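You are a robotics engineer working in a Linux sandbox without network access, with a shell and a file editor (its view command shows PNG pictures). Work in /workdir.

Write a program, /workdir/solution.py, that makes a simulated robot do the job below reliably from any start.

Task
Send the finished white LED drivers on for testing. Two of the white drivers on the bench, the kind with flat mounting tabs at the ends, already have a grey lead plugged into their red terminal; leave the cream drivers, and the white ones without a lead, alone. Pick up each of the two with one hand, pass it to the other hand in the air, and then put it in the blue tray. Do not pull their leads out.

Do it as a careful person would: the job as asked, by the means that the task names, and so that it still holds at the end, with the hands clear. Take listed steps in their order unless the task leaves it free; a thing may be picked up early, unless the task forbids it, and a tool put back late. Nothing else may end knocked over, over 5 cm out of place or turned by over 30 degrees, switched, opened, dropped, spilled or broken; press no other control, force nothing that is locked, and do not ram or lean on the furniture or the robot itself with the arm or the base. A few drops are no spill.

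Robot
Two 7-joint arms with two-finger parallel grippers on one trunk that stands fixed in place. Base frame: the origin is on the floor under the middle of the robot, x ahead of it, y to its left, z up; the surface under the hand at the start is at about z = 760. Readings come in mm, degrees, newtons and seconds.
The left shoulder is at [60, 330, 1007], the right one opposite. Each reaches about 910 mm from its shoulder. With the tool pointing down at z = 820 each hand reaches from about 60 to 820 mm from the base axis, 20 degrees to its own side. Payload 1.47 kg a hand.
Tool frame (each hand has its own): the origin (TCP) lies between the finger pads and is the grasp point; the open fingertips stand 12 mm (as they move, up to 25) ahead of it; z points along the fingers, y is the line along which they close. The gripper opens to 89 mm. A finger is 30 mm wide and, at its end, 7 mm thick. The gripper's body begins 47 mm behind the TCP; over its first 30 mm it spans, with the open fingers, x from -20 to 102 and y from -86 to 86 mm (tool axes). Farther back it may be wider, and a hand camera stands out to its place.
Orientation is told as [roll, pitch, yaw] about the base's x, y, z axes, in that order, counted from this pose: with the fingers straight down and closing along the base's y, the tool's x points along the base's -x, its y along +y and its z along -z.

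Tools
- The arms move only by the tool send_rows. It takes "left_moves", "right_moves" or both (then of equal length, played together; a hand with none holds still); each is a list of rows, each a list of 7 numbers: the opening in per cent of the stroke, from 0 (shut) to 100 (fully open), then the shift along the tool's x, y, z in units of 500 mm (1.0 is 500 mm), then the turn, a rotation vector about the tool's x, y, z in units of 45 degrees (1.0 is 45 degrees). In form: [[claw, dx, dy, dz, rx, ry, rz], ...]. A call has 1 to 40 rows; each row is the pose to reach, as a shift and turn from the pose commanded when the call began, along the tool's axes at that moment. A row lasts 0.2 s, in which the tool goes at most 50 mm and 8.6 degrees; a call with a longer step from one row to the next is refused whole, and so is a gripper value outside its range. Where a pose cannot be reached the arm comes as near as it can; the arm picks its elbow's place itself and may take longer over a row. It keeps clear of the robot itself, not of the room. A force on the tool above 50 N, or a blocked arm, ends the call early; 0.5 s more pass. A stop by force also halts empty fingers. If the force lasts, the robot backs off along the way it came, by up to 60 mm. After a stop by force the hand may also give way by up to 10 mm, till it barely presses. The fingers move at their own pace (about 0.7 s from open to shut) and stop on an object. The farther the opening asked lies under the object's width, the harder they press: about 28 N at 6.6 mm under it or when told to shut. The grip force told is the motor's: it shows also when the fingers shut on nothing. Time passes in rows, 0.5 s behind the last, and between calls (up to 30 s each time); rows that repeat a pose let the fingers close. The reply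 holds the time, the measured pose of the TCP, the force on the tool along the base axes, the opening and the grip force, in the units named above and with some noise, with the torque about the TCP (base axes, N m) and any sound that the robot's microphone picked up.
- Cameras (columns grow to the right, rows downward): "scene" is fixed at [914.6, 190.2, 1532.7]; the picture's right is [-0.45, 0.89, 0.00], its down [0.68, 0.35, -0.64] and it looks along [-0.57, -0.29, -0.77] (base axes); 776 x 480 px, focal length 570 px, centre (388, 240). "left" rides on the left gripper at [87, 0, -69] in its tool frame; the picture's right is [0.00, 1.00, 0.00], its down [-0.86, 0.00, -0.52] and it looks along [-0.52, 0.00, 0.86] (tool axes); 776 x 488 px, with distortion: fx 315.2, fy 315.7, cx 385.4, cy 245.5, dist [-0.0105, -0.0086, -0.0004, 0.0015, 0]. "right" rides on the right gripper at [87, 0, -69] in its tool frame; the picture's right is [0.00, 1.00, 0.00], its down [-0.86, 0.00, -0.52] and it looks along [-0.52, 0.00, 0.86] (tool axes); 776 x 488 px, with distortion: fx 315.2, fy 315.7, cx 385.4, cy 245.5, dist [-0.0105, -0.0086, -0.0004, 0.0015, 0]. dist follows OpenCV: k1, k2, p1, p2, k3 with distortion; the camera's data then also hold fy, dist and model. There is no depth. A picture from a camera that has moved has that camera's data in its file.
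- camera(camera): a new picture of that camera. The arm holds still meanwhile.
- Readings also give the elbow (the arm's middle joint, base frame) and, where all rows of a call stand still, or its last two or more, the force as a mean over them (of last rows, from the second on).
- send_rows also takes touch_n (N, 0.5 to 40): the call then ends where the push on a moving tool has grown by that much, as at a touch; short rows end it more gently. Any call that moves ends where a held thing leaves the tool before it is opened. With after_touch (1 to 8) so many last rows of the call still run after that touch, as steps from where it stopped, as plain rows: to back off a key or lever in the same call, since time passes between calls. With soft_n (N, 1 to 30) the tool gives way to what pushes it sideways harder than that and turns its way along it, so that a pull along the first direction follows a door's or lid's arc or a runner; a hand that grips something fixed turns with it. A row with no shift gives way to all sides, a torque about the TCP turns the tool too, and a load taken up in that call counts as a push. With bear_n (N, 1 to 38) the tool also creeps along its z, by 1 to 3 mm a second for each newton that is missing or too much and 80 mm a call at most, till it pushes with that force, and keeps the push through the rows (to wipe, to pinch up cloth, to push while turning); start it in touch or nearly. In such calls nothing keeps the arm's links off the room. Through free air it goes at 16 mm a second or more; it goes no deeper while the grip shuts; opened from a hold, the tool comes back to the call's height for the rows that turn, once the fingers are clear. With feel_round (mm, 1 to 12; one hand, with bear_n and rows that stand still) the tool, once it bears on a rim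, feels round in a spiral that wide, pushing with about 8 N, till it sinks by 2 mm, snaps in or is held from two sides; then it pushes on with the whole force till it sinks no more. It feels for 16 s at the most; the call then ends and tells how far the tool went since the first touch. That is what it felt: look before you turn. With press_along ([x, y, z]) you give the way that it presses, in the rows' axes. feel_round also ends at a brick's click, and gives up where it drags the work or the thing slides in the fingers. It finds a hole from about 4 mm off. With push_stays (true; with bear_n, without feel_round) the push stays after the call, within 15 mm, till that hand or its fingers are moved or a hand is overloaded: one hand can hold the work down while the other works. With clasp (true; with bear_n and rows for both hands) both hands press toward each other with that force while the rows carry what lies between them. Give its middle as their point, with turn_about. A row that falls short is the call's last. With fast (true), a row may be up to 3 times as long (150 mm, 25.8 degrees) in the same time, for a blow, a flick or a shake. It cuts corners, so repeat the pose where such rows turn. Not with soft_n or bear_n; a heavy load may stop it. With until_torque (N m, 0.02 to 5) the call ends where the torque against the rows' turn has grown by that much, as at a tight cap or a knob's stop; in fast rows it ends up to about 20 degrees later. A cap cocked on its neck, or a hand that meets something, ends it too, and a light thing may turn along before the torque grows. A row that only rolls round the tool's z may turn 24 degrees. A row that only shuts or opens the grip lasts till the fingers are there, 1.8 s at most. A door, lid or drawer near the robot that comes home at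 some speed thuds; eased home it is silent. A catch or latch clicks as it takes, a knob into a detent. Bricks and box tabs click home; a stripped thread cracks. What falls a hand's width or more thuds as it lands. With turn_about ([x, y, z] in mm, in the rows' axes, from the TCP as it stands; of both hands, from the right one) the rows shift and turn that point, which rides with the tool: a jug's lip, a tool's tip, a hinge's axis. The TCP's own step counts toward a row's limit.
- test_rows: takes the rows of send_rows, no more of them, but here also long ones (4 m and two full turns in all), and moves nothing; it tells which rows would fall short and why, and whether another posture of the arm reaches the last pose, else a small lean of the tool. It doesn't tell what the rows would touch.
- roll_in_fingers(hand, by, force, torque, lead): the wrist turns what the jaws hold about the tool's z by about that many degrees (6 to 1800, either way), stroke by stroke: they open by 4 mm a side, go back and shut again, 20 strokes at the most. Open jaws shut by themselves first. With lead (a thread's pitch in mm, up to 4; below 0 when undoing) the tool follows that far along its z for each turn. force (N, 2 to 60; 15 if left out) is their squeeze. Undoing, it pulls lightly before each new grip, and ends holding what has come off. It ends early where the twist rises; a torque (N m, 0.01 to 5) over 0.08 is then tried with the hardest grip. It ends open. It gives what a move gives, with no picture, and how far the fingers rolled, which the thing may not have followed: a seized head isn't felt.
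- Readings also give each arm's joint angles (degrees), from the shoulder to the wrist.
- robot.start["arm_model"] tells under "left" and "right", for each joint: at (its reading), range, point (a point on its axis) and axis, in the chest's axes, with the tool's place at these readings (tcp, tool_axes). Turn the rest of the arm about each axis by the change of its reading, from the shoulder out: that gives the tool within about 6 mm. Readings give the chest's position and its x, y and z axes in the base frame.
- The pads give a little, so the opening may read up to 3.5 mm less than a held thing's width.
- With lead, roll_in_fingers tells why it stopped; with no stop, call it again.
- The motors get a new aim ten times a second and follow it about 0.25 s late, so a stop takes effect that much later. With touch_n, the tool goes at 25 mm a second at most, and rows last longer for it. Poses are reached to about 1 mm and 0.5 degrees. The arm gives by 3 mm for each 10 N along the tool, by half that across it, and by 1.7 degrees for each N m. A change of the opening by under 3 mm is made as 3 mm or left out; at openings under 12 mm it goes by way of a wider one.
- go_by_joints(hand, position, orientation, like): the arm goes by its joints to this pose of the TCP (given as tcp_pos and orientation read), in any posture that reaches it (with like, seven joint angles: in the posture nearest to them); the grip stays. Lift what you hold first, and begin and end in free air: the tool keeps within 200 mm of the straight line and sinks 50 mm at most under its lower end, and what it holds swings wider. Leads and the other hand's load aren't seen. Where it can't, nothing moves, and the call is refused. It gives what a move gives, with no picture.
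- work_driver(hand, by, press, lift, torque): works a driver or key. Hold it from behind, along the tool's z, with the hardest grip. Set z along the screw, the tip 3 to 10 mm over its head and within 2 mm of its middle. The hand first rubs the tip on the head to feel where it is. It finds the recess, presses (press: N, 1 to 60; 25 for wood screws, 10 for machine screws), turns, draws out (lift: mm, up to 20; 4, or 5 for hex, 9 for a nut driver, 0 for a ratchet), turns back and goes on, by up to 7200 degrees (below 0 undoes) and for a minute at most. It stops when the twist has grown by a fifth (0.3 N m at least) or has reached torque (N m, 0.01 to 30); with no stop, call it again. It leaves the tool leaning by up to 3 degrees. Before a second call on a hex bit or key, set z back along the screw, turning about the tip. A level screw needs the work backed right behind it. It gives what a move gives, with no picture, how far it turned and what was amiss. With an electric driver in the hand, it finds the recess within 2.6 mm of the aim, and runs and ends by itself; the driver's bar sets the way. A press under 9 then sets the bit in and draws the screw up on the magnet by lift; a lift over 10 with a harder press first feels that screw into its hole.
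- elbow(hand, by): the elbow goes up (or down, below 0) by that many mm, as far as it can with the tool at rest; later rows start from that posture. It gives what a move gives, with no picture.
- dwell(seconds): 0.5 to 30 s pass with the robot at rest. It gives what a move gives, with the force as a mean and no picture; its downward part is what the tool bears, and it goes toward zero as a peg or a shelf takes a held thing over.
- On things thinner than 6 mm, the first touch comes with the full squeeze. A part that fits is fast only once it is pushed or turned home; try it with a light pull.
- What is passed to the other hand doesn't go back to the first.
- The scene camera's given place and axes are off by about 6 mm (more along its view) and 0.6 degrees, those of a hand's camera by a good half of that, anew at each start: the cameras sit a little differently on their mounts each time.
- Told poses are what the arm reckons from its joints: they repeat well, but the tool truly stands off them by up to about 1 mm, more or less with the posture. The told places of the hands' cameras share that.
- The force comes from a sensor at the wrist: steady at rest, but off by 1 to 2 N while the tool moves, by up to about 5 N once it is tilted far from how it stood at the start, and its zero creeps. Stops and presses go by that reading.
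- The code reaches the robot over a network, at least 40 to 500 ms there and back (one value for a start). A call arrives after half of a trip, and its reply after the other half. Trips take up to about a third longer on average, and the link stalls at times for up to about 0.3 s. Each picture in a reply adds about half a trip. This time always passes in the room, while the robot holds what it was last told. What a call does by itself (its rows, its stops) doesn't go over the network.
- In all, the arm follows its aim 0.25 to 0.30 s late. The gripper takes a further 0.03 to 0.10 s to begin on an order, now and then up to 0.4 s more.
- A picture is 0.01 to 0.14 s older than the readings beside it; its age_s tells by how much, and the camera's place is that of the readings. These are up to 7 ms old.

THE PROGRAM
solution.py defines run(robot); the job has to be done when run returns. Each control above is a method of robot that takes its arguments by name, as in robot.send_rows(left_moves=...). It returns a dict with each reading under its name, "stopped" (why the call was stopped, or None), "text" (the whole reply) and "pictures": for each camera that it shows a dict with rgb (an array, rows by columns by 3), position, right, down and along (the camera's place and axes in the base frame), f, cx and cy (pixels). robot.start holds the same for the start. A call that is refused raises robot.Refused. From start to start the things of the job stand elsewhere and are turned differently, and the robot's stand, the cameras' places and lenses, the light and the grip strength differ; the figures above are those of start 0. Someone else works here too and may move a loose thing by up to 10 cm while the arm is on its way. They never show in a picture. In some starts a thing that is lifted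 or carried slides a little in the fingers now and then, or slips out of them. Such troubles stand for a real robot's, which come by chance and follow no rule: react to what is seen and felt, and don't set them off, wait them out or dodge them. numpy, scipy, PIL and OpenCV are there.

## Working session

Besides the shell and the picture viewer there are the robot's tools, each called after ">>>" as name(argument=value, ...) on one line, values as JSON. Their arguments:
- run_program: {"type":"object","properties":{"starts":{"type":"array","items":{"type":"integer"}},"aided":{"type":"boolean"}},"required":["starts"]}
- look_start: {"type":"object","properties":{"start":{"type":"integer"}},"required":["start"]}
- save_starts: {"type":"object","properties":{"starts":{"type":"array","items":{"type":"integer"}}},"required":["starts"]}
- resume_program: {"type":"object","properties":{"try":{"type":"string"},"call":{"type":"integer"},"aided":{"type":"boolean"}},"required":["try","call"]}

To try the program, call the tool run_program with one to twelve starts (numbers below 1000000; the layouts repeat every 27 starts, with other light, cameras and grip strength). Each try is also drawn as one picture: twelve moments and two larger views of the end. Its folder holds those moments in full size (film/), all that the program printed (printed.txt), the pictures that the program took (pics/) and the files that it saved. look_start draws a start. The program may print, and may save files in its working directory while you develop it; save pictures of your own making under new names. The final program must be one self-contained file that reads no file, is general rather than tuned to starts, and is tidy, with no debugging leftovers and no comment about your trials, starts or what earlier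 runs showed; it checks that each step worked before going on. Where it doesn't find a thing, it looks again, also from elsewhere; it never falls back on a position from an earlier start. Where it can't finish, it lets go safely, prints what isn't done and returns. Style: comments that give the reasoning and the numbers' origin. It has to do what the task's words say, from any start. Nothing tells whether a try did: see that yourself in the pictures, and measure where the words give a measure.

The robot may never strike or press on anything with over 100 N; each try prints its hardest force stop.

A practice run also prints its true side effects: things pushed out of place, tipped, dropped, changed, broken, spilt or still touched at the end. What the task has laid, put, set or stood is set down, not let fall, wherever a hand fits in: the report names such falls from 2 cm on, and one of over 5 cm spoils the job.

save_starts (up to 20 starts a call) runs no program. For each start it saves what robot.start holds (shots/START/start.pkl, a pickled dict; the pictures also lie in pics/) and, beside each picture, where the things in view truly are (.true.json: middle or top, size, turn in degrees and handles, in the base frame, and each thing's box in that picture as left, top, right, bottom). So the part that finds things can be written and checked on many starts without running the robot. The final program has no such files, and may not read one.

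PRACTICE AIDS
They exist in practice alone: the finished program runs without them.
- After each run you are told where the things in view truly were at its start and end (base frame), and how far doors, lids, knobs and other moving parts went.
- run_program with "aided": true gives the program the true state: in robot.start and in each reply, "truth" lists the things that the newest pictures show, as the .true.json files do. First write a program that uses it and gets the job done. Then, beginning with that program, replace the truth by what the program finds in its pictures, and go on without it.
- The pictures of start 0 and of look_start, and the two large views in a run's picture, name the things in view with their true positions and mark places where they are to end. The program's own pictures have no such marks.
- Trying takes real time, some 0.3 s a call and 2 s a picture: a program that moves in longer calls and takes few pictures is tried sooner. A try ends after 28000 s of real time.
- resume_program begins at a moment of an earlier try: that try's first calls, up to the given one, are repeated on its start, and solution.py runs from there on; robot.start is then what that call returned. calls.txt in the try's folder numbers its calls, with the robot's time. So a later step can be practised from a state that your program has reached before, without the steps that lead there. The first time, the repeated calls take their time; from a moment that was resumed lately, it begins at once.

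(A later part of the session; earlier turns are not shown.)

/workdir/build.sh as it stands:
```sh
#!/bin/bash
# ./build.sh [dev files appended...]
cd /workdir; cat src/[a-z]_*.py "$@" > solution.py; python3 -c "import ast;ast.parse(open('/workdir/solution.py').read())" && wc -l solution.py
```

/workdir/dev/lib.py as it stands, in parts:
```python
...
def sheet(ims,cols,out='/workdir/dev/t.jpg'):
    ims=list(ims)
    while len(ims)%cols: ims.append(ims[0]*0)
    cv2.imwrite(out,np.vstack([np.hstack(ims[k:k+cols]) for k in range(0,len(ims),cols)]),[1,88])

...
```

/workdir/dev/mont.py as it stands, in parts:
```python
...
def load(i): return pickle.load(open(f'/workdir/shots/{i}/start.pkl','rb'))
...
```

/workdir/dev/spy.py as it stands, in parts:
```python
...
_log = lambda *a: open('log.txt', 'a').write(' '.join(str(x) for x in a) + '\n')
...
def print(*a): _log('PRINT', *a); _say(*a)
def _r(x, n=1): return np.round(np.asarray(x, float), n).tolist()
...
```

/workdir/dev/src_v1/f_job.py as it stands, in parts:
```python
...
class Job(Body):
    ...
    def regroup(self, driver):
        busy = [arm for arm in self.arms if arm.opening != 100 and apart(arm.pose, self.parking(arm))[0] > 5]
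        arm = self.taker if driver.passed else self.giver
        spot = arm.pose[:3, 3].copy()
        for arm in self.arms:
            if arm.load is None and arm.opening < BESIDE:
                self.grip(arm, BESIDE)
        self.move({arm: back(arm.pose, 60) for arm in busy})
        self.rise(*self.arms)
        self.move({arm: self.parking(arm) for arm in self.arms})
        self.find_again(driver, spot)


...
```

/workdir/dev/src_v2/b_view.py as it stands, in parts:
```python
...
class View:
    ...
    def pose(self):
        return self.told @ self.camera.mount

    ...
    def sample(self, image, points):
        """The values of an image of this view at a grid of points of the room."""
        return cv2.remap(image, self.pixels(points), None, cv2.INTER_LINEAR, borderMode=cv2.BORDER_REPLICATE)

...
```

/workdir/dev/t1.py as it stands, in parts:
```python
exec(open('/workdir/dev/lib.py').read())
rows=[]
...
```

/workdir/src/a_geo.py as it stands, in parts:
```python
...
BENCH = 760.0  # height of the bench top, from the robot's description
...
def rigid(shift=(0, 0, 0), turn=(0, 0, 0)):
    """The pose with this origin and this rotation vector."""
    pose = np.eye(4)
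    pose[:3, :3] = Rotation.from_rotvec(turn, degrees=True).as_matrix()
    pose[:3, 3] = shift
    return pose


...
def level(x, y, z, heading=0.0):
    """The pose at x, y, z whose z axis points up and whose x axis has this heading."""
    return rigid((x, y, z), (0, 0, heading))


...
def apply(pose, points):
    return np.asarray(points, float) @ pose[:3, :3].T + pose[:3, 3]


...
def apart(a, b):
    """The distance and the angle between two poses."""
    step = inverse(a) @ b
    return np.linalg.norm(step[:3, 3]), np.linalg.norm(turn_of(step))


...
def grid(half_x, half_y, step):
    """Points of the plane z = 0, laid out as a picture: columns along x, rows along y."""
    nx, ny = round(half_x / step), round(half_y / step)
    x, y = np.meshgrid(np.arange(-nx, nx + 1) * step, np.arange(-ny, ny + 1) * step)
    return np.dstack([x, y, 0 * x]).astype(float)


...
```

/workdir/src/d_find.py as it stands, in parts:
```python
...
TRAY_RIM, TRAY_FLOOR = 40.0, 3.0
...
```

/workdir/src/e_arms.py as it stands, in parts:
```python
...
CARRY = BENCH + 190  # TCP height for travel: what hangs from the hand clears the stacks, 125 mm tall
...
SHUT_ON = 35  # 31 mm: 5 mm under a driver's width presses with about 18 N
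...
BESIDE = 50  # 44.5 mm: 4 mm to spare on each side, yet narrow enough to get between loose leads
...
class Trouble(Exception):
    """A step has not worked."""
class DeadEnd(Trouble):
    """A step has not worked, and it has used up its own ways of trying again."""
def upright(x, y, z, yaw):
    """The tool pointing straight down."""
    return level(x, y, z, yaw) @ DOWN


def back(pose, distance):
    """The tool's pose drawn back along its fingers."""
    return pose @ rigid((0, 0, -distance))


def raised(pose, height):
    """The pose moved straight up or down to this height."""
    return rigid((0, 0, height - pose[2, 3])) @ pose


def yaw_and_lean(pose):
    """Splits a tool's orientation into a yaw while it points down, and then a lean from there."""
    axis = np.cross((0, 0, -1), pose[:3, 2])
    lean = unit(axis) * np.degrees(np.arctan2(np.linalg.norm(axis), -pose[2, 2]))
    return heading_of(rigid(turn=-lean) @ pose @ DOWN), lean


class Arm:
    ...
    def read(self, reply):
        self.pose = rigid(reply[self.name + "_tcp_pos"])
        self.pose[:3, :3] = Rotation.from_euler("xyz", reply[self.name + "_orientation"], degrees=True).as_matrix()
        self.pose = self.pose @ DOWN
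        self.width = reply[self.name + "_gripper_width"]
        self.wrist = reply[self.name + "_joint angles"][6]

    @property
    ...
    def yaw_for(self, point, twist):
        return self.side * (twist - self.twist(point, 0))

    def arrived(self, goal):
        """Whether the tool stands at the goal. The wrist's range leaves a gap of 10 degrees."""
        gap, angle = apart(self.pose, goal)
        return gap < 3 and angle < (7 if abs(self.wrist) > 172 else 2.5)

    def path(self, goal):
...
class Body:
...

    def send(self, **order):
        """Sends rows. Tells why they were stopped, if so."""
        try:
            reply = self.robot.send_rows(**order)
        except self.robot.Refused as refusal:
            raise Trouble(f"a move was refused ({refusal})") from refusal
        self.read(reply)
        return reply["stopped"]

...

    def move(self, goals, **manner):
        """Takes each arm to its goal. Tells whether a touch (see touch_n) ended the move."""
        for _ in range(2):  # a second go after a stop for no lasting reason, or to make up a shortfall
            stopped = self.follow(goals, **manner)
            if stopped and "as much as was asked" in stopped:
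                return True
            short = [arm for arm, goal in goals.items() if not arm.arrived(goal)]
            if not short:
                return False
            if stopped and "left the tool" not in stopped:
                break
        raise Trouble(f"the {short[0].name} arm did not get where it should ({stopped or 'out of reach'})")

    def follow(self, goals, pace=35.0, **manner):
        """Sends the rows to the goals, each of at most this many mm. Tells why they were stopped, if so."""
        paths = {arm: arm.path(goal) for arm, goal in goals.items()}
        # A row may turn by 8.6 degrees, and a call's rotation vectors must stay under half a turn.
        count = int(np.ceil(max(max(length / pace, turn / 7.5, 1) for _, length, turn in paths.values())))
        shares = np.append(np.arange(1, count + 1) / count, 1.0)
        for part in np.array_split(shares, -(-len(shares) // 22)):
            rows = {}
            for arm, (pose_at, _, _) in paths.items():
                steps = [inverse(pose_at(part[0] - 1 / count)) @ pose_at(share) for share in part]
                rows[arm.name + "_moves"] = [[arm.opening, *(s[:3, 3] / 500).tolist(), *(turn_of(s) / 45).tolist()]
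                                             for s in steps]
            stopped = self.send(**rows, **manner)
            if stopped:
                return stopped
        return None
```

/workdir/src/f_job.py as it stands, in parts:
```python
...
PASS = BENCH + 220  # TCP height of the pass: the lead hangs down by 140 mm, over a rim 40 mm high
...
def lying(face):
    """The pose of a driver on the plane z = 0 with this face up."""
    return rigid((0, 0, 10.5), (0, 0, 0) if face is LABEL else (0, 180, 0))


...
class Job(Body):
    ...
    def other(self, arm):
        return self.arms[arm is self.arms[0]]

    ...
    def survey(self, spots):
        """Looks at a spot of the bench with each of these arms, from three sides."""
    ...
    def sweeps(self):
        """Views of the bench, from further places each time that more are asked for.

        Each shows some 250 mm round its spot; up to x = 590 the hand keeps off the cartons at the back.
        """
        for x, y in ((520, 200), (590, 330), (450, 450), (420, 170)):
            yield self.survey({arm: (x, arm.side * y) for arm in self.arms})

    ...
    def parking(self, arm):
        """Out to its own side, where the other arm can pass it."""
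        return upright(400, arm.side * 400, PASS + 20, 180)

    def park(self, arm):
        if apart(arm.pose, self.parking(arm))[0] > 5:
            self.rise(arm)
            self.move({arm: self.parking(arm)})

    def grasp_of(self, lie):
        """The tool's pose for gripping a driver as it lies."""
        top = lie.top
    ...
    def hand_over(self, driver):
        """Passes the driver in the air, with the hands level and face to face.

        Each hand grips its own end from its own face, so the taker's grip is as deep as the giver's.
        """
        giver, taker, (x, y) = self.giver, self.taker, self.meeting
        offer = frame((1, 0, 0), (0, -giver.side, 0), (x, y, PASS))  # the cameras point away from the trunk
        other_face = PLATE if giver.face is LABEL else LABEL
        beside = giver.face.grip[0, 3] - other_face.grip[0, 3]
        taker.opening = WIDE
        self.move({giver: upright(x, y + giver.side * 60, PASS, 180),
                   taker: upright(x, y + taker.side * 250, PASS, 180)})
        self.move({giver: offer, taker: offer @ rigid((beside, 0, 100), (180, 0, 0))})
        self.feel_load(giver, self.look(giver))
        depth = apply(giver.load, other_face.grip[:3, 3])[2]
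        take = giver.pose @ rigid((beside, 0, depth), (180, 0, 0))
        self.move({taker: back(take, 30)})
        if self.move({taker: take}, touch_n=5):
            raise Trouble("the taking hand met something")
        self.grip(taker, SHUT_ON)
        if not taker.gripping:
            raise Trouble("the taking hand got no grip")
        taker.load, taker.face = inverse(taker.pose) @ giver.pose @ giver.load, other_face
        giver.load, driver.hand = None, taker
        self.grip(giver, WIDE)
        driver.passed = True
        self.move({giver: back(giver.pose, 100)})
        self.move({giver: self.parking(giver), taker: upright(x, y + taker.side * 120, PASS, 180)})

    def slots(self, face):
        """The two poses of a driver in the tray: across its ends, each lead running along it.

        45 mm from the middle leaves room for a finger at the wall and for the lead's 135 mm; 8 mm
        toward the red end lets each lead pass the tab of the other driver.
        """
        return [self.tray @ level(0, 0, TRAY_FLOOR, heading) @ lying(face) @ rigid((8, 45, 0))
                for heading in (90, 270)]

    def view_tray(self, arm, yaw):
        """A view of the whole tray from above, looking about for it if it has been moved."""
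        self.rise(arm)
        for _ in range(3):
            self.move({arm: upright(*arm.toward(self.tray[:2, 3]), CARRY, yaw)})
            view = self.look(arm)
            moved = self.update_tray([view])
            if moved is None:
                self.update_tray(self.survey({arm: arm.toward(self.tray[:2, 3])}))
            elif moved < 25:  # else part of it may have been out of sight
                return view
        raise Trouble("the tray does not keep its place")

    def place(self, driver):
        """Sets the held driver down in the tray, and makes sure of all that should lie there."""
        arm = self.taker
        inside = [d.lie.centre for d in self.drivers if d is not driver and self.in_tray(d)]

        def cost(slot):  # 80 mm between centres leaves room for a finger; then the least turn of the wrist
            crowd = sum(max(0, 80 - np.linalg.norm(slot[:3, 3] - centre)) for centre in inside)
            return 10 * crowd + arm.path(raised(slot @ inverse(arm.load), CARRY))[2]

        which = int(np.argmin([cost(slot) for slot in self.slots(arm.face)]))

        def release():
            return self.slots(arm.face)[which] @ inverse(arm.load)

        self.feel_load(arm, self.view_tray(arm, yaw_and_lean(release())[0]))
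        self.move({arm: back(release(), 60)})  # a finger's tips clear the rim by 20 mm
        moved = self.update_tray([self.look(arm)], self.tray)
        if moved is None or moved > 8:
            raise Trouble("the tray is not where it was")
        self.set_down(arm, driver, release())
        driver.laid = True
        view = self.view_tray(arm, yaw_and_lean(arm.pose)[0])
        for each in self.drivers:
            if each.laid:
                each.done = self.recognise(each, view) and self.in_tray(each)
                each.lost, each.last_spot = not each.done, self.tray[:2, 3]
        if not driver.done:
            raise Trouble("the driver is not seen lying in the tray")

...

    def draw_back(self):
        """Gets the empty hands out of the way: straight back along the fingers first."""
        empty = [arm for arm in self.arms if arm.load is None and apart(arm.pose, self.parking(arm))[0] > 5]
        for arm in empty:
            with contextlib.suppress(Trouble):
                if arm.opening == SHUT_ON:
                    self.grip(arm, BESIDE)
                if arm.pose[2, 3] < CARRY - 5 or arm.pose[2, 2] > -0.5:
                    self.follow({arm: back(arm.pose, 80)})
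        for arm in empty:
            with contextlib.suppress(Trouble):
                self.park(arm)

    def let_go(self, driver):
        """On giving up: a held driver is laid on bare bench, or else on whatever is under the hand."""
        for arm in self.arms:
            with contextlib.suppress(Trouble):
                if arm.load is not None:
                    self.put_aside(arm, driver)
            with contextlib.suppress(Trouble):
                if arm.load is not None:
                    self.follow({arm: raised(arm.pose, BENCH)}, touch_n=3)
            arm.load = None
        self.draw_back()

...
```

```bash
cd /workdir; python3 - <<'E'
import pickle,numpy as np
S=[pickle.load(open(f'shots/{i}/start.pkl','rb')) for i in range(27)]
for h in ('left','right'):
    J=np.array([s[h+'_joint angles'] for s in S]); print(h,J.min(0).round(),J.max(0).round()); print(S[0]['arm_model'][h]['range'])
E
cat > dev/exp1.py <<'E'

def run(robot):
    job = Job(robot); out = open('log.txt','w')
    def J(arm): return [int(j) for j in last[0][arm.name+'_joint angles']]
    last=[robot.start]; rd=job.read
    def read(r): last[0]=r; rd(r)
    job.read=read
    def trial(arm, x, y, tw):
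        job.follow({arm: upright(543, arm.side*180, PASS, 180)})
        yaw = arm.yaw_for((x,y), tw); res=[]
        for z in (CARRY, BENCH+80):
            g = upright(x,y,z,yaw); job.follow({arm:g}); e=apart(arm.pose,g); res.append((round(e[0],1),round(e[1],1),J(arm)))
        print(arm.name,x,y,tw,*res,file=out,flush=True)
        job.follow({arm: raised(arm.pose,CARRY)})
    L,R=job.arms
    job.park(L)
    job.follow({R: upright(543,-180,PASS,180)}); print('before',J(R),file=out)
    r=robot.go_by_joints(hand='right',position=[543,-180,PASS],orientation=[0,0,180],like=[10,10,0,110,0,60,20]); job.read(r); print('after',J(R),r['time'],r['text'][:200],file=out)
    for x,y in ((470,-260),(450,-360),(600,-110),(420,-120)):
        for tw in (-172,-179,-187): trial(R,x,y,tw)
E
./build.sh dev/exp1.py
```

```text
left [ -71.  -38.  -64.   92.  -30.   67. -160.] [ 87.  22.  62. 125.  24.  88. 160.]
[[-175.0, 175.0], [-116.0, 118.0], [-175.0, 175.0], [-3.0, 181.0], [-175.0, 175.0], [-95.0, 178.0], [-175.0, 175.0]]
right [ -82.  -50.  -72.  112.  -41.   65. -161.] [102.  14.  92. 127.  30.  93. 157.]
[[-175.0, 175.0], [-116.0, 118.0], [-175.0, 175.0], [-3.0, 181.0], [-175.0, 175.0], [-95.0, 178.0], [-175.0, 175.0]]
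1171 solution.py
```

>>> run_program(starts=[19], aided=true)

```text
start 19: the program ran to its end; ended at 214 s after 73 calls; force stops 0; side effects: none; picture: runs/023_start19/film.png
truly, at the start (base frame, mm): wired flanged led driver middle [505.0, 77.0, 770.0], turned -137.0 degrees; tray wired top [471.0, -223.0, 763.0], turned -79.0 degrees; wired flanged led driver middle [582.0, 172.0, 770.0], turned 147.0 degrees; terminal release button middle [493.0, 103.0, 775.0], slid to -0.0 (shut 0.0, open 2.0); output lead middle [502.0, 116.0, 772.0], turned -137.0 degrees; lead cable middle [522.0, 145.0, 772.0], turned to 1.6 degrees (shut 0.0, open 75.0); TO TEST tray middle [471.0, -223.0, 780.0], turned -79.0 degrees; flanged led driver middle [605.0, 252.0, 833.0], turned 27.0 degrees; lead plug middle [551.0, 188.0, 766.0], turned to 0.4 degrees (shut 0.0, open 75.0); lead plug middle [542.0, 94.0, 764.0], turned to -0.9 degrees (shut 0.0, open 75.0); flanged led driver middle [634.0, 285.0, 874.0], turned 30.0 degrees; lead plug middle [512.0, 36.0, 769.0], turned to -1.4 degrees (shut 0.0, open 75.0); flanged led driver middle [603.0, 255.0, 812.0], turned 28.0 degrees; lead cable middle [498.0, 24.0, 762.0], turned to -0.6 degrees (shut 0.0, open 75.0); flanged led driver middle [633.0, 287.0, 853.0], turned 30.0 degrees; lead plug middle [503.0, 14.0, 766.0], turned to -0.2 degrees (shut 0.0, open 75.0)
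truly, at the end (base frame, mm): wired flanged led driver middle [505.0, 77.0, 770.0], turned -137.0 degrees; tray wired top [471.0, -223.0, 763.0], turned -79.0 degrees; wired flanged led driver middle [582.0, 172.0, 770.0], turned 147.0 degrees; TO TEST tray middle [471.0, -223.0, 780.0], turned -79.0 degrees; lead plug middle [451.0, 1.0, 764.0], turned to -0.7 degrees (shut 0.0, open 75.0); terminal screwdriver middle [469.0, 439.0, 768.0], turned 60.0 degrees; lead plug middle [503.0, 14.0, 766.0], turned to -0.2 degrees (shut 0.0, open 75.0); lead plug middle [532.0, 5.0, 768.0], turned to -0.5 degrees (shut 0.0, open 75.0); lead cable middle [498.0, 24.0, 762.0], turned to -0.6 degrees (shut 0.0, open 75.0); lead plug middle [512.0, 36.0, 769.0], turned to -1.4 degrees (shut 0.0, open 75.0); lead plug middle [596.0, -60.0, 765.0], turned to -0.8 degrees (shut 0.0, open 75.0); output lead middle [536.0, 38.0, 762.0], turned -68.0 degrees; lead plug middle [549.0, 26.0, 764.0], turned to 0.0 degrees (shut 0.0, open 75.0); terminal release button middle [564.0, 408.0, 779.0], slid to -0.0 (shut 0.0, open 2.0); lead cable middle [549.0, 40.0, 765.0], turned to -0.2 degrees (shut 0.0, open 75.0); led driver middle [566.0, 383.0, 770.0], turned -157.0 degrees
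truly, parts that move: terminal release button slides from 0 (shut) to 2 (open) mm: -0 at the start, -0 to -0 on the way, -0 at the end; lead cable turns from 0 (shut) to 75 (open) degrees: 1.6 at the start, 1.6 to 1.6 on the way, 1.6 at the end; lead plug turns from 0 (shut) to 75 (open) degrees: 0.4 at the start, 0.4 to 0.4 on the way, 0.4 at the end; lead plug turns from 0 (shut) to 75 (open) degrees: -0.9 at the start, -0.9 to -0.9 on the way, -0.9 at the end; lead plug turns from 0 (shut) to 75 (open) degrees: -1.4 at the start, -1.4 to -1.4 on the way, -1.4 at the end; lead cable turns from 0 (shut) to 75 (open) degrees: -0.6 at the start, -0.6 to -0.6 on the way, -0.6 at the end; lead plug turns from 0 (shut) to 75 (open) degrees: -0.2 at the start, -0.2 to -0.2 on the way, -0.2 at the end; lead cable turns from 0 (shut) to 75 (open) degrees: 1.6 at the start, -0.8 to 1.6 on the way, -0.8 at the end
```

```bash
cd /workdir; cat runs/023_start19/log.txt | sed 's/np.float64//g'
```

```text
before [83, 19, -74, 106, 20, 69, 2]
after [15, 6, 1, 107, 0, 66, 17] 16.0 time: 16.0
left_tcp_pos: [399.8, 400.5, 1000.2]
left_orientation: [0.1, 0.0, 179.9]
left_force: [-0.4, 0.0, -0.1]
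left_moment: [-0.01, -0.05, 0.01]
left_gripper_width: 88.7
left_grasp_force: 0.1
left_
right 470 -260 -172 ((0.9), (0.2), [13, -9, -3, 129, 0, 59, -170]) ((0.6), (0.2), [13, 1, -3, 138, 0, 40, -171])
right 470 -260 -179 ((1.1), (0.2), [28, -9, -17, 129, -3, 59, -175]) ((1.5), (0.4), [112, -8, -102, 138, -12, 41, -168])
right 470 -260 -187 ((1.3), (0.1), [17, -8, -7, 129, -1, 59, 175]) ((0.3), (0.3), [16, 1, -6, 138, 0, 39, 173])
right 450 -360 -172 ((0.6), (0.3), [19, -14, -22, 134, -6, 60, -165]) ((0.3), (0.2), [19, -3, -24, 143, -2, 39, -169])
right 450 -360 -179 ((1.1), (0.4), [19, -15, -22, 134, -6, 59, -172]) ((0.7), (0.2), [33, -3, -38, 143, -3, 39, -175])
right 450 -360 -187 ((0.8), (0.4), [2, -14, -6, 134, -2, 59, 175]) ((0.6), (0.2), [2, -2, -6, 143, 0, 39, 174])
right 600 -110 -172 ((0.6), (0.1), [4, 24, 22, 90, -9, 67, -164]) ((0.3), (0.0), [6, 30, 18, 98, -11, 52, -163])
right 600 -110 -179 ((0.9), (0.3), [5, 24, 20, 89, -9, 68, -172]) ((0.9), (0.3), [5, 30, 19, 98, -12, 52, -170])
right 600 -110 -187 ((1.1), (0.4), [32, 23, -13, 89, 5, 68, 170]) ((0.5), (0.1), [32, 29, -12, 98, 7, 52, 169])
right 420 -120 -172 ((0.9), (0.2), [25, -8, 4, 129, 0, 59, -171]) ((0.4), (0.2), [25, 1, 4, 138, 0, 40, -170])
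right 420 -120 -179 ((0.9), (0.3), [48, -9, -17, 129, -3, 59, -175]) ((0.9), (0.5), [132, -8, -102, 138, -11, 41, -169])
right 420 -120 -187 ((0.6), (0.3), [123, 44, -108, 126, 43, 75, 139]) ((0.9), (0.1), [115, 45, -90, 134, 54, 61, 134])
```

```bash
cd /workdir; python3 - <<'E'
p='src/e_arms.py'; s=open(p).read()
s=s.replace('''        self.wrist = reply[self.name + "_joint angles"][6]
''','''        self.joints = np.array(reply[self.name + "_joint angles"])
        self.wrist = self.joints[6]
''')
s=s.replace('''        """Whether the tool stands at the goal. The wrist's range leaves a gap of 10 degrees."""
        gap, angle = apart(self.pose, goal)
        return gap < 3 and angle < (7 if abs(self.wrist) > 172 else 2.5)
''','''        gap, angle = apart(self.pose, goal)
        return gap < 3 and angle < 2.5  # poses are reached to about 1 mm and 0.5 degrees
''')
a=s.index('    def send(self'); b=s.index('    def move(self')
s=s[:a]+'''    def order(self, control, **arguments):
        """Works one of the robot's controls. Tells why the move was stopped, if so."""
        try:
            reply = control(**arguments)
        except self.robot.Refused as refusal:
            raise Trouble(f"a move was refused ({refusal})") from refusal
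        self.read(reply)
        return reply["stopped"]

    def grip(self, arm, opening):
        arm.opening = opening
        self.order(self.robot.send_rows, **{arm.name + "_moves": [[opening, 0, 0, 0, 0, 0, 0]] * 3})

    def unwind(self, arm):
        """Brings the arm back to its middle posture, with the tool upright in free air.

        Joints 1 and 3 lie nearly in line and creep against each other as the arm moves. Near their
        stops they can no longer swing the elbow, which has to bridge the gap in the wrist's range.
        """
        if abs(arm.joints[[0, 2]]).max() > 50:
            self.order(self.robot.go_by_joints, hand=arm.name, position=arm.pose[:3, 3].tolist(),
                       orientation=[0, 0, yaw_and_lean(arm.pose)[0]], like=[0, 0, 0, *arm.joints[3:].tolist()])

'''+s[b:]
s=s.replace("stopped = self.send(**rows, **manner)","stopped = self.order(self.robot.send_rows, **rows, **manner)")
open(p,'w').write(s)
p='src/f_job.py'; s=open(p).read()
s=s.replace('''        """Out to its own side, where the other arm can pass it."""
        return upright(400, arm.side * 400, PASS + 20, 180)
''','''        """Out to its own side, where the other arm can pass it; with a load, well over the bench."""
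        if arm.load is not None:
            return upright(self.meeting[0], arm.side * 120, PASS, 180)
        return upright(400, arm.side * 400, PASS + 20, 180)
''')
s=s.replace('''            self.move({arm: self.parking(arm)})

''','''            self.move({arm: self.parking(arm)})
        self.unwind(arm)

''')
s=s.replace("self.move({giver: self.parking(giver), taker: upright(x, y + taker.side * 120, PASS, 180)})","self.move({arm: self.parking(arm) for arm in self.arms})")
a=s.index('    def draw_back(self)'); b=s.index('    def let_go(self')
s=s[:a]+'''    def draw_back(self):
        """Gets the hands out of the way: the empty ones first, and those straight back along the fingers."""
        arms = sorted(self.arms, key=lambda arm: arm.load is not None)
        for arm in arms:
            with contextlib.suppress(Trouble):
                if arm.load is None and arm.opening == SHUT_ON:
                    self.grip(arm, BESIDE)
                if arm.load is None and (arm.pose[2, 3] < CARRY - 5 or arm.pose[2, 2] > -0.5):
                    self.follow({arm: back(arm.pose, 80)})
        for arm in arms:
            with contextlib.suppress(Trouble):
                self.park(arm)

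'''+s[b:]
open(p,'w').write(s)
E
./build.sh dev/spy.py
```

```text
1215 solution.py
```

>>> run_program(starts=[19,23], aided=true)

```text
start 19: the program ran to its end; ended at 186 s after 91 calls; force stops 0; side effects: none; picture: runs/024_start19/film.png
truly, at the start (base frame, mm): wired flanged led driver middle [505.0, 77.0, 770.0], turned -137.0 degrees; tray wired top [471.0, -223.0, 763.0], turned -79.0 degrees; wired flanged led driver middle [582.0, 172.0, 770.0], turned 147.0 degrees; terminal release button middle [493.0, 103.0, 775.0], slid to -0.0 (shut 0.0, open 2.0); output lead middle [502.0, 116.0, 772.0], turned -137.0 degrees; lead cable middle [522.0, 145.0, 772.0], turned to 1.6 degrees (shut 0.0, open 75.0); TO TEST tray middle [471.0, -223.0, 780.0], turned -79.0 degrees; flanged led driver middle [605.0, 252.0, 833.0], turned 27.0 degrees; lead plug middle [551.0, 188.0, 766.0], turned to 0.4 degrees (shut 0.0, open 75.0); lead plug middle [542.0, 94.0, 764.0], turned to -0.9 degrees (shut 0.0, open 75.0); flanged led driver middle [634.0, 285.0, 874.0], turned 30.0 degrees; lead plug middle [512.0, 36.0, 769.0], turned to -1.4 degrees (shut 0.0, open 75.0); flanged led driver middle [603.0, 255.0, 812.0], turned 28.0 degrees; lead cable middle [498.0, 24.0, 762.0], turned to -0.6 degrees (shut 0.0, open 75.0); flanged led driver middle [633.0, 287.0, 853.0], turned 30.0 degrees; lead plug middle [503.0, 14.0, 766.0], turned to -0.2 degrees (shut 0.0, open 75.0)
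truly, at the end (base frame, mm): wired flanged led driver middle [457.0, -182.0, 774.0], turned 101.0 degrees; tray wired top [471.0, -223.0, 763.0], turned -79.0 degrees; wired flanged led driver middle [486.0, -265.0, 774.0], turned -79.0 degrees; terminal screwdriver middle [469.0, 439.0, 768.0], turned 60.0 degrees; lead plug middle [431.0, -300.0, 771.0], turned to -1.5 degrees (shut 0.0, open 75.0); lead cable middle [432.0, -247.0, 771.0], turned to -3.7 degrees (shut 0.0, open 75.0); flanged led driver middle [634.0, 285.0, 874.0], turned 30.0 degrees; terminal release button middle [510.0, -251.0, 770.0], slid to -0.0 (shut 0.0, open 2.0); output lead middle [433.0, -212.0, 773.0], turned 101.0 degrees; TO TEST tray middle [471.0, -223.0, 780.0], turned -79.0 degrees; output lead middle [511.0, -235.0, 775.0], turned -79.0 degrees; flanged led driver middle [605.0, 252.0, 833.0], turned 27.0 degrees; flanged led driver middle [670.0, 300.0, 874.0], turned 30.0 degrees; lead cable middle [504.0, -202.0, 778.0], turned to 8.6 degrees (shut 0.0, open 75.0); lead plug middle [497.0, -152.0, 791.0], turned to 3.4 degrees (shut 0.0, open 75.0); terminal screwdriver middle [710.0, -382.0, 768.0], turned -78.0 degrees
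truly, parts that move: terminal release button slides from 0 (shut) to 2 (open) mm: -0 at the start, -0 to -0 on the way, -0 at the end; lead cable turns from 0 (shut) to 75 (open) degrees: 1.6 at the start, 1.5 to 1.6 on the way, 1.5 at the end; lead plug turns from 0 (shut) to 75 (open) degrees: 0.4 at the start, 0.4 to 0.4 on the way, 0.4 at the end; lead plug turns from 0 (shut) to 75 (open) degrees: -0.9 at the start, -0.9 to 0.1 on the way, 0.1 at the end; lead plug turns from 0 (shut) to 75 (open) degrees: -1.4 at the start, -1.4 to -1.4 on the way, -1.4 at the end; lead cable turns from 0 (shut) to 75 (open) degrees: -0.6 at the start, -0.6 to -0.6 on the way, -0.6 at the end; lead plug turns from 0 (shut) to 75 (open) degrees: -0.2 at the start, -0.2 to -0.2 on the way, -0.2 at the end; lead cable turns from 0 (shut) to 75 (open) degrees: 1.6 at the start, -3.7 to 1.6 on the way, -3.7 at the end
Both drivers lie in the tray.

start 23: the program ran to its end; ended at 188 s after 91 calls; force stops 0; side effects: none; picture: runs/024_start23/film.png
truly, at the start (base frame, mm): wired flanged led driver middle [505.0, 77.0, 770.0], turned -137.0 degrees; tray wired top [473.0, -314.0, 763.0], turned -94.0 degrees; wired flanged led driver middle [582.0, 172.0, 770.0], turned 147.0 degrees; terminal release button middle [493.0, 103.0, 775.0], slid to -0.0 (shut 0.0, open 2.0); output lead middle [502.0, 116.0, 772.0], turned -137.0 degrees; lead plug middle [512.0, 36.0, 769.0], turned to -1.4 degrees (shut 0.0, open 75.0); TO TEST tray middle [473.0, -314.0, 780.0], turned -94.0 degrees; lead plug middle [503.0, 14.0, 766.0], turned to -0.2 degrees (shut 0.0, open 75.0); lead cable middle [498.0, 24.0, 762.0], turned to -0.6 degrees (shut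 0.0, open 75.0); lead cable middle [522.0, 145.0, 772.0], turned to 1.6 degrees (shut 0.0, open 75.0); lead plug middle [451.0, 1.0, 764.0], turned to -0.7 degrees (shut 0.0, open 75.0); lead plug middle [542.0, 94.0, 764.0], turned to -0.9 degrees (shut 0.0, open 75.0); output lead middle [536.0, 38.0, 762.0], turned -68.0 degrees; lead plug middle [532.0, 5.0, 768.0], turned to -0.5 degrees (shut 0.0, open 75.0); lead cable middle [549.0, 40.0, 765.0], turned to -0.2 degrees (shut 0.0, open 75.0); lead cable middle [561.0, 55.0, 767.0], turned to -1.2 degrees (shut 0.0, open 75.0)
truly, at the end (base frame, mm): wired flanged led driver middle [469.0, -268.0, 774.0], turned 86.0 degrees; tray wired top [473.0, -314.0, 763.0], turned -94.0 degrees; wired flanged led driver middle [477.0, -359.0, 774.0], turned -94.0 degrees; lead plug middle [412.0, -375.0, 771.0], turned to -1.5 degrees (shut 0.0, open 75.0); terminal screwdriver middle [469.0, 439.0, 768.0], turned 60.0 degrees; lead cable middle [428.0, -324.0, 771.0], turned to -3.6 degrees (shut 0.0, open 75.0); output lead middle [437.0, -291.0, 773.0], turned 86.0 degrees; TO TEST tray middle [473.0, -314.0, 780.0], turned -94.0 degrees; terminal release button middle [504.0, -352.0, 770.0], slid to -0.0 (shut 0.0, open 2.0); output lead middle [509.0, -337.0, 775.0], turned -94.0 degrees; lead cable middle [511.0, -304.0, 774.0], turned to -3.2 degrees (shut 0.0, open 75.0); terminal release button middle [564.0, 408.0, 779.0], slid to -0.0 (shut 0.0, open 2.0); led driver middle [566.0, 383.0, 770.0], turned -157.0 degrees; flanged led driver middle [634.0, 285.0, 874.0], turned 30.0 degrees; lead plug middle [518.0, -251.0, 773.0], turned to -1.2 degrees (shut 0.0, open 75.0); flanged led driver middle [633.0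, 287.0, 853.0], turned 30.0 degrees
truly, parts that move: terminal release button slides from 0 (shut) to 2 (open) mm: -0 at the start, -0 to -0 on the way, -0 at the end; lead plug turns from 0 (shut) to 75 (open) degrees: -1.4 at the start, -1.4 to -1.4 on the way, -1.4 at the end; lead plug turns from 0 (shut) to 75 (open) degrees: -0.2 at the start, -0.2 to -0.2 on the way, -0.2 at the end; lead cable turns from 0 (shut) to 75 (open) degrees: -0.6 at the start, -0.6 to -0.6 on the way, -0.6 at the end; lead cable turns from 0 (shut) to 75 (open) degrees: 1.6 at the start, 1.5 to 1.6 on the way, 1.5 at the end; lead plug turns from 0 (shut) to 75 (open) degrees: -0.7 at the start, -0.7 to -0.6 on the way, -0.6 at the end; lead plug turns from 0 (shut) to 75 (open) degrees: -0.9 at the start, -0.9 to 0.1 on the way, 0.1 at the end; lead plug turns from 0 (shut) to 75 (open) degrees: -0.5 at the start, -0.5 to -0.5 on the way, -0.5 at the end
Both drivers lie in the tray.
```

```bash
cd /workdir; for s in 19 23; do grep " r\[" runs/024_start$s/log.txt | grep -v "survey\|grip" | sed 's/ send / /; s/ l\[.* r\[/ r[/; s/ w[0-9.]* F\[[^]]*\]//' | awk '/go_b|place /' | cut -c1-130; done
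```

```text
#13 t=31.1 go_b pick>park r[399.4,-400.3,999.7][0,-0,-180] J[-13,-25,1,135,0,69,-12] 
#48 t=100.0 place r[476.5,-177.2,850.3][0,1,-169] J[7,4,12,133,-1,41,10] 
#80 t=165.7 place r[463.2,-271.3,849.1][-0,0,11] J[89,-6,-80,139,-9,42,-175] 
#13 t=30.1 go_b pick>park r[401,-400.3,999.4][-0,-0,-180] J[5,-25,-15,135,-6,69,-5] 
#48 t=100.9 place r[491.3,-268.3,846.6][0,2,176] J[16,3,-8,135,0,39,12] 
#80 t=167.7 place r[454,-358.2,849][0,0,-4] J[44,-5,-49,142,-5,41,-176] 
```

```bash
cd /workdir; python3 - <<'E'
exec(open('dev/lib.py').read())
ims=[]
for run in ('024_start19','024_start23','022_start27','022_start20','022_start25','022_start26'):
    f=sorted(glob.glob(f'runs/{run}/*.pkl'))[-1]; r=L(f); v=r['view']
    g=apply(r['tray']@rigid((0,0,15)),grid(115,90,0.55))
    im=v.sample(v.rgb,g)[::-1,:,::-1].astype(np.uint8).copy(); cv2.putText(im,run,(5,15),0,0.5,(0,0,255),1); ims.append(im)
sheet(ims,3)
E
```

```text
(no output)
```

View /workdir/dev/t.jpg

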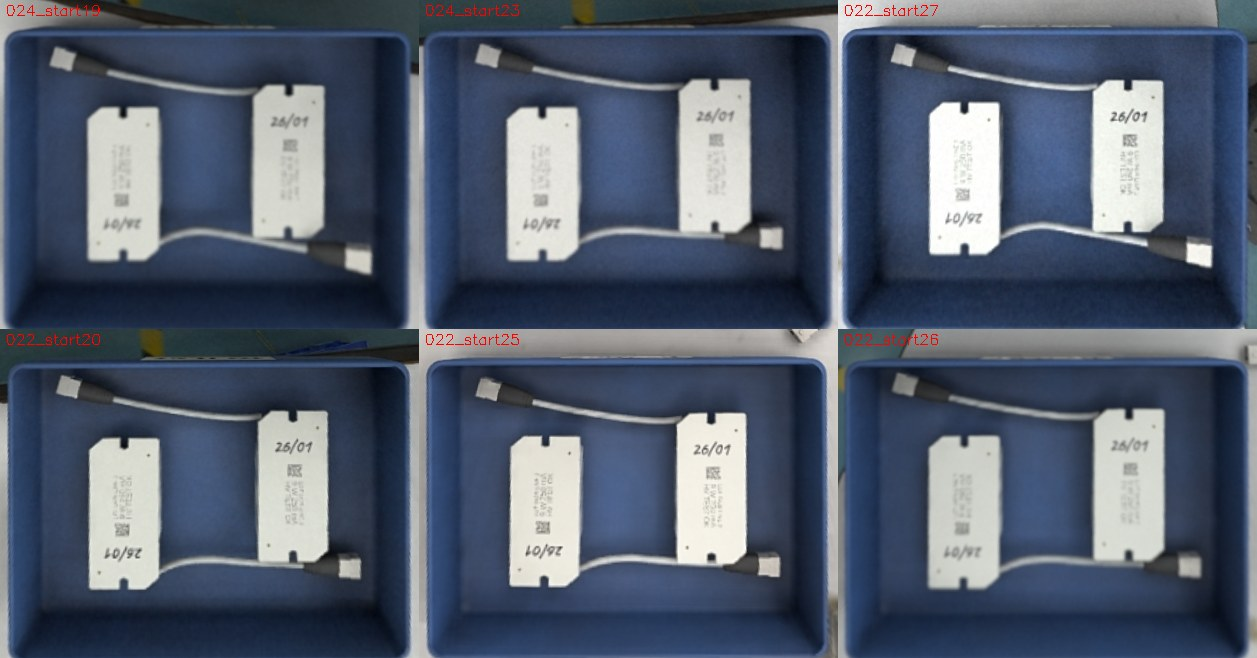

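```bash
cd /workdir; python3 - <<'E'
p='src/f_job.py'; s=open(p).read()
a=s.index('    def slots(self'); b=s.index('    def view_tray(self')
s=s[:a]+'''    def slots(self, face, second):
        """The two poses of a driver in the tray: across its ends, each lead running along it.

        45 mm from the middle leaves room for a finger at the wall and for the lead's 135 mm. Both
        lie off toward their red ends, by 23 mm together, so that a plug clears the other's tab.
        """
        return [self.tray @ level(0, 0, TRAY_FLOOR, heading) @ lying(face) @ rigid((15 if second else 8, 45, 0))
                for heading in (90, 270)]

'''+s[b:]
s=s.replace("for slot in self.slots(arm.face)]","for slot in self.slots(arm.face, bool(inside))]").replace("self.slots(arm.face)[which]","self.slots(arm.face, bool(inside))[which]")
open(p,'w').write(s)
E
cat > dev/side.py <<'E'

SAB = dict(seed=2, busy=False, n=0)
def sabotage(spy, where, reply):
    job = spy.job
    if SAB['busy'] or not job.drivers or SAB['n'] >= 1: return None
    if not (where == 'hand_over' and job.giver.load is not None and job.taker.load is None): return None
    rng = np.random.default_rng([SAB['seed'], int(abs(job.tray[1, 3]))])
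    SAB['n'] += 1; SAB['busy'] = True; arm = job.giver
    try:
        job.read(reply); job.park(job.other(arm))
        x, y = job.meeting[0] - 40 + rng.uniform(-20, 20), rng.uniform(-130, -50)
        if rng.random() < 0.4: x, y = job.tray[0, 3] - 10, max(job.tray[1, 3], -150)
        lean = rng.uniform(72, 80)
        job.move({arm: upright(x, 60, PASS, 30)})
        g = rigid((x, y, PASS), (-arm.side * lean, 0, 0)) @ upright(0, 0, 0, 0)
        job.follow({arm: g}); job.follow({arm: raised(g, BENCH + 110)}); job.follow({arm: raised(g, BENCH + 20)}, touch_n=4)
        _log('SABOTAGE', _r(arm.pose[:3, 3]))
        key = arm.name + '_moves'
        spy.r.send_rows(**{key: [[70, 0, 0, 0, 0, 0, 0]] * 3 + [[70, 0, 0, -0.04, 0, 0, 0], [70, 0, 0, -0.1, 0, 0, 0]] + [[70, 0, 0, -0.1, 0, 0, 0]] * 2})
        arm.load = None; arm.opening = 70; job.read(spy.r.send_rows(**{key: [[70, 0, 0, 0, 0, 0, 0]]})); job.follow({arm: raised(arm.pose, PASS)})
        job.follow({arm: upright(x, y, PASS, 30)})
        raise Trouble('sabotage')
    finally:
        SAB['busy'] = False
_fa = Job.find_again
def _fa2(self, driver):
    self.survey({self.arms[1]: np.clip(driver.last_spot, (450, -450), (590, 450))}); next(self.sweeps()); self.drivers[1].mishaps = 99; raise DeadEnd('data')
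Job.find_again = _fa2
E
./build.sh dev/spy.py dev/side.py
```

```text
1243 solution.py
```

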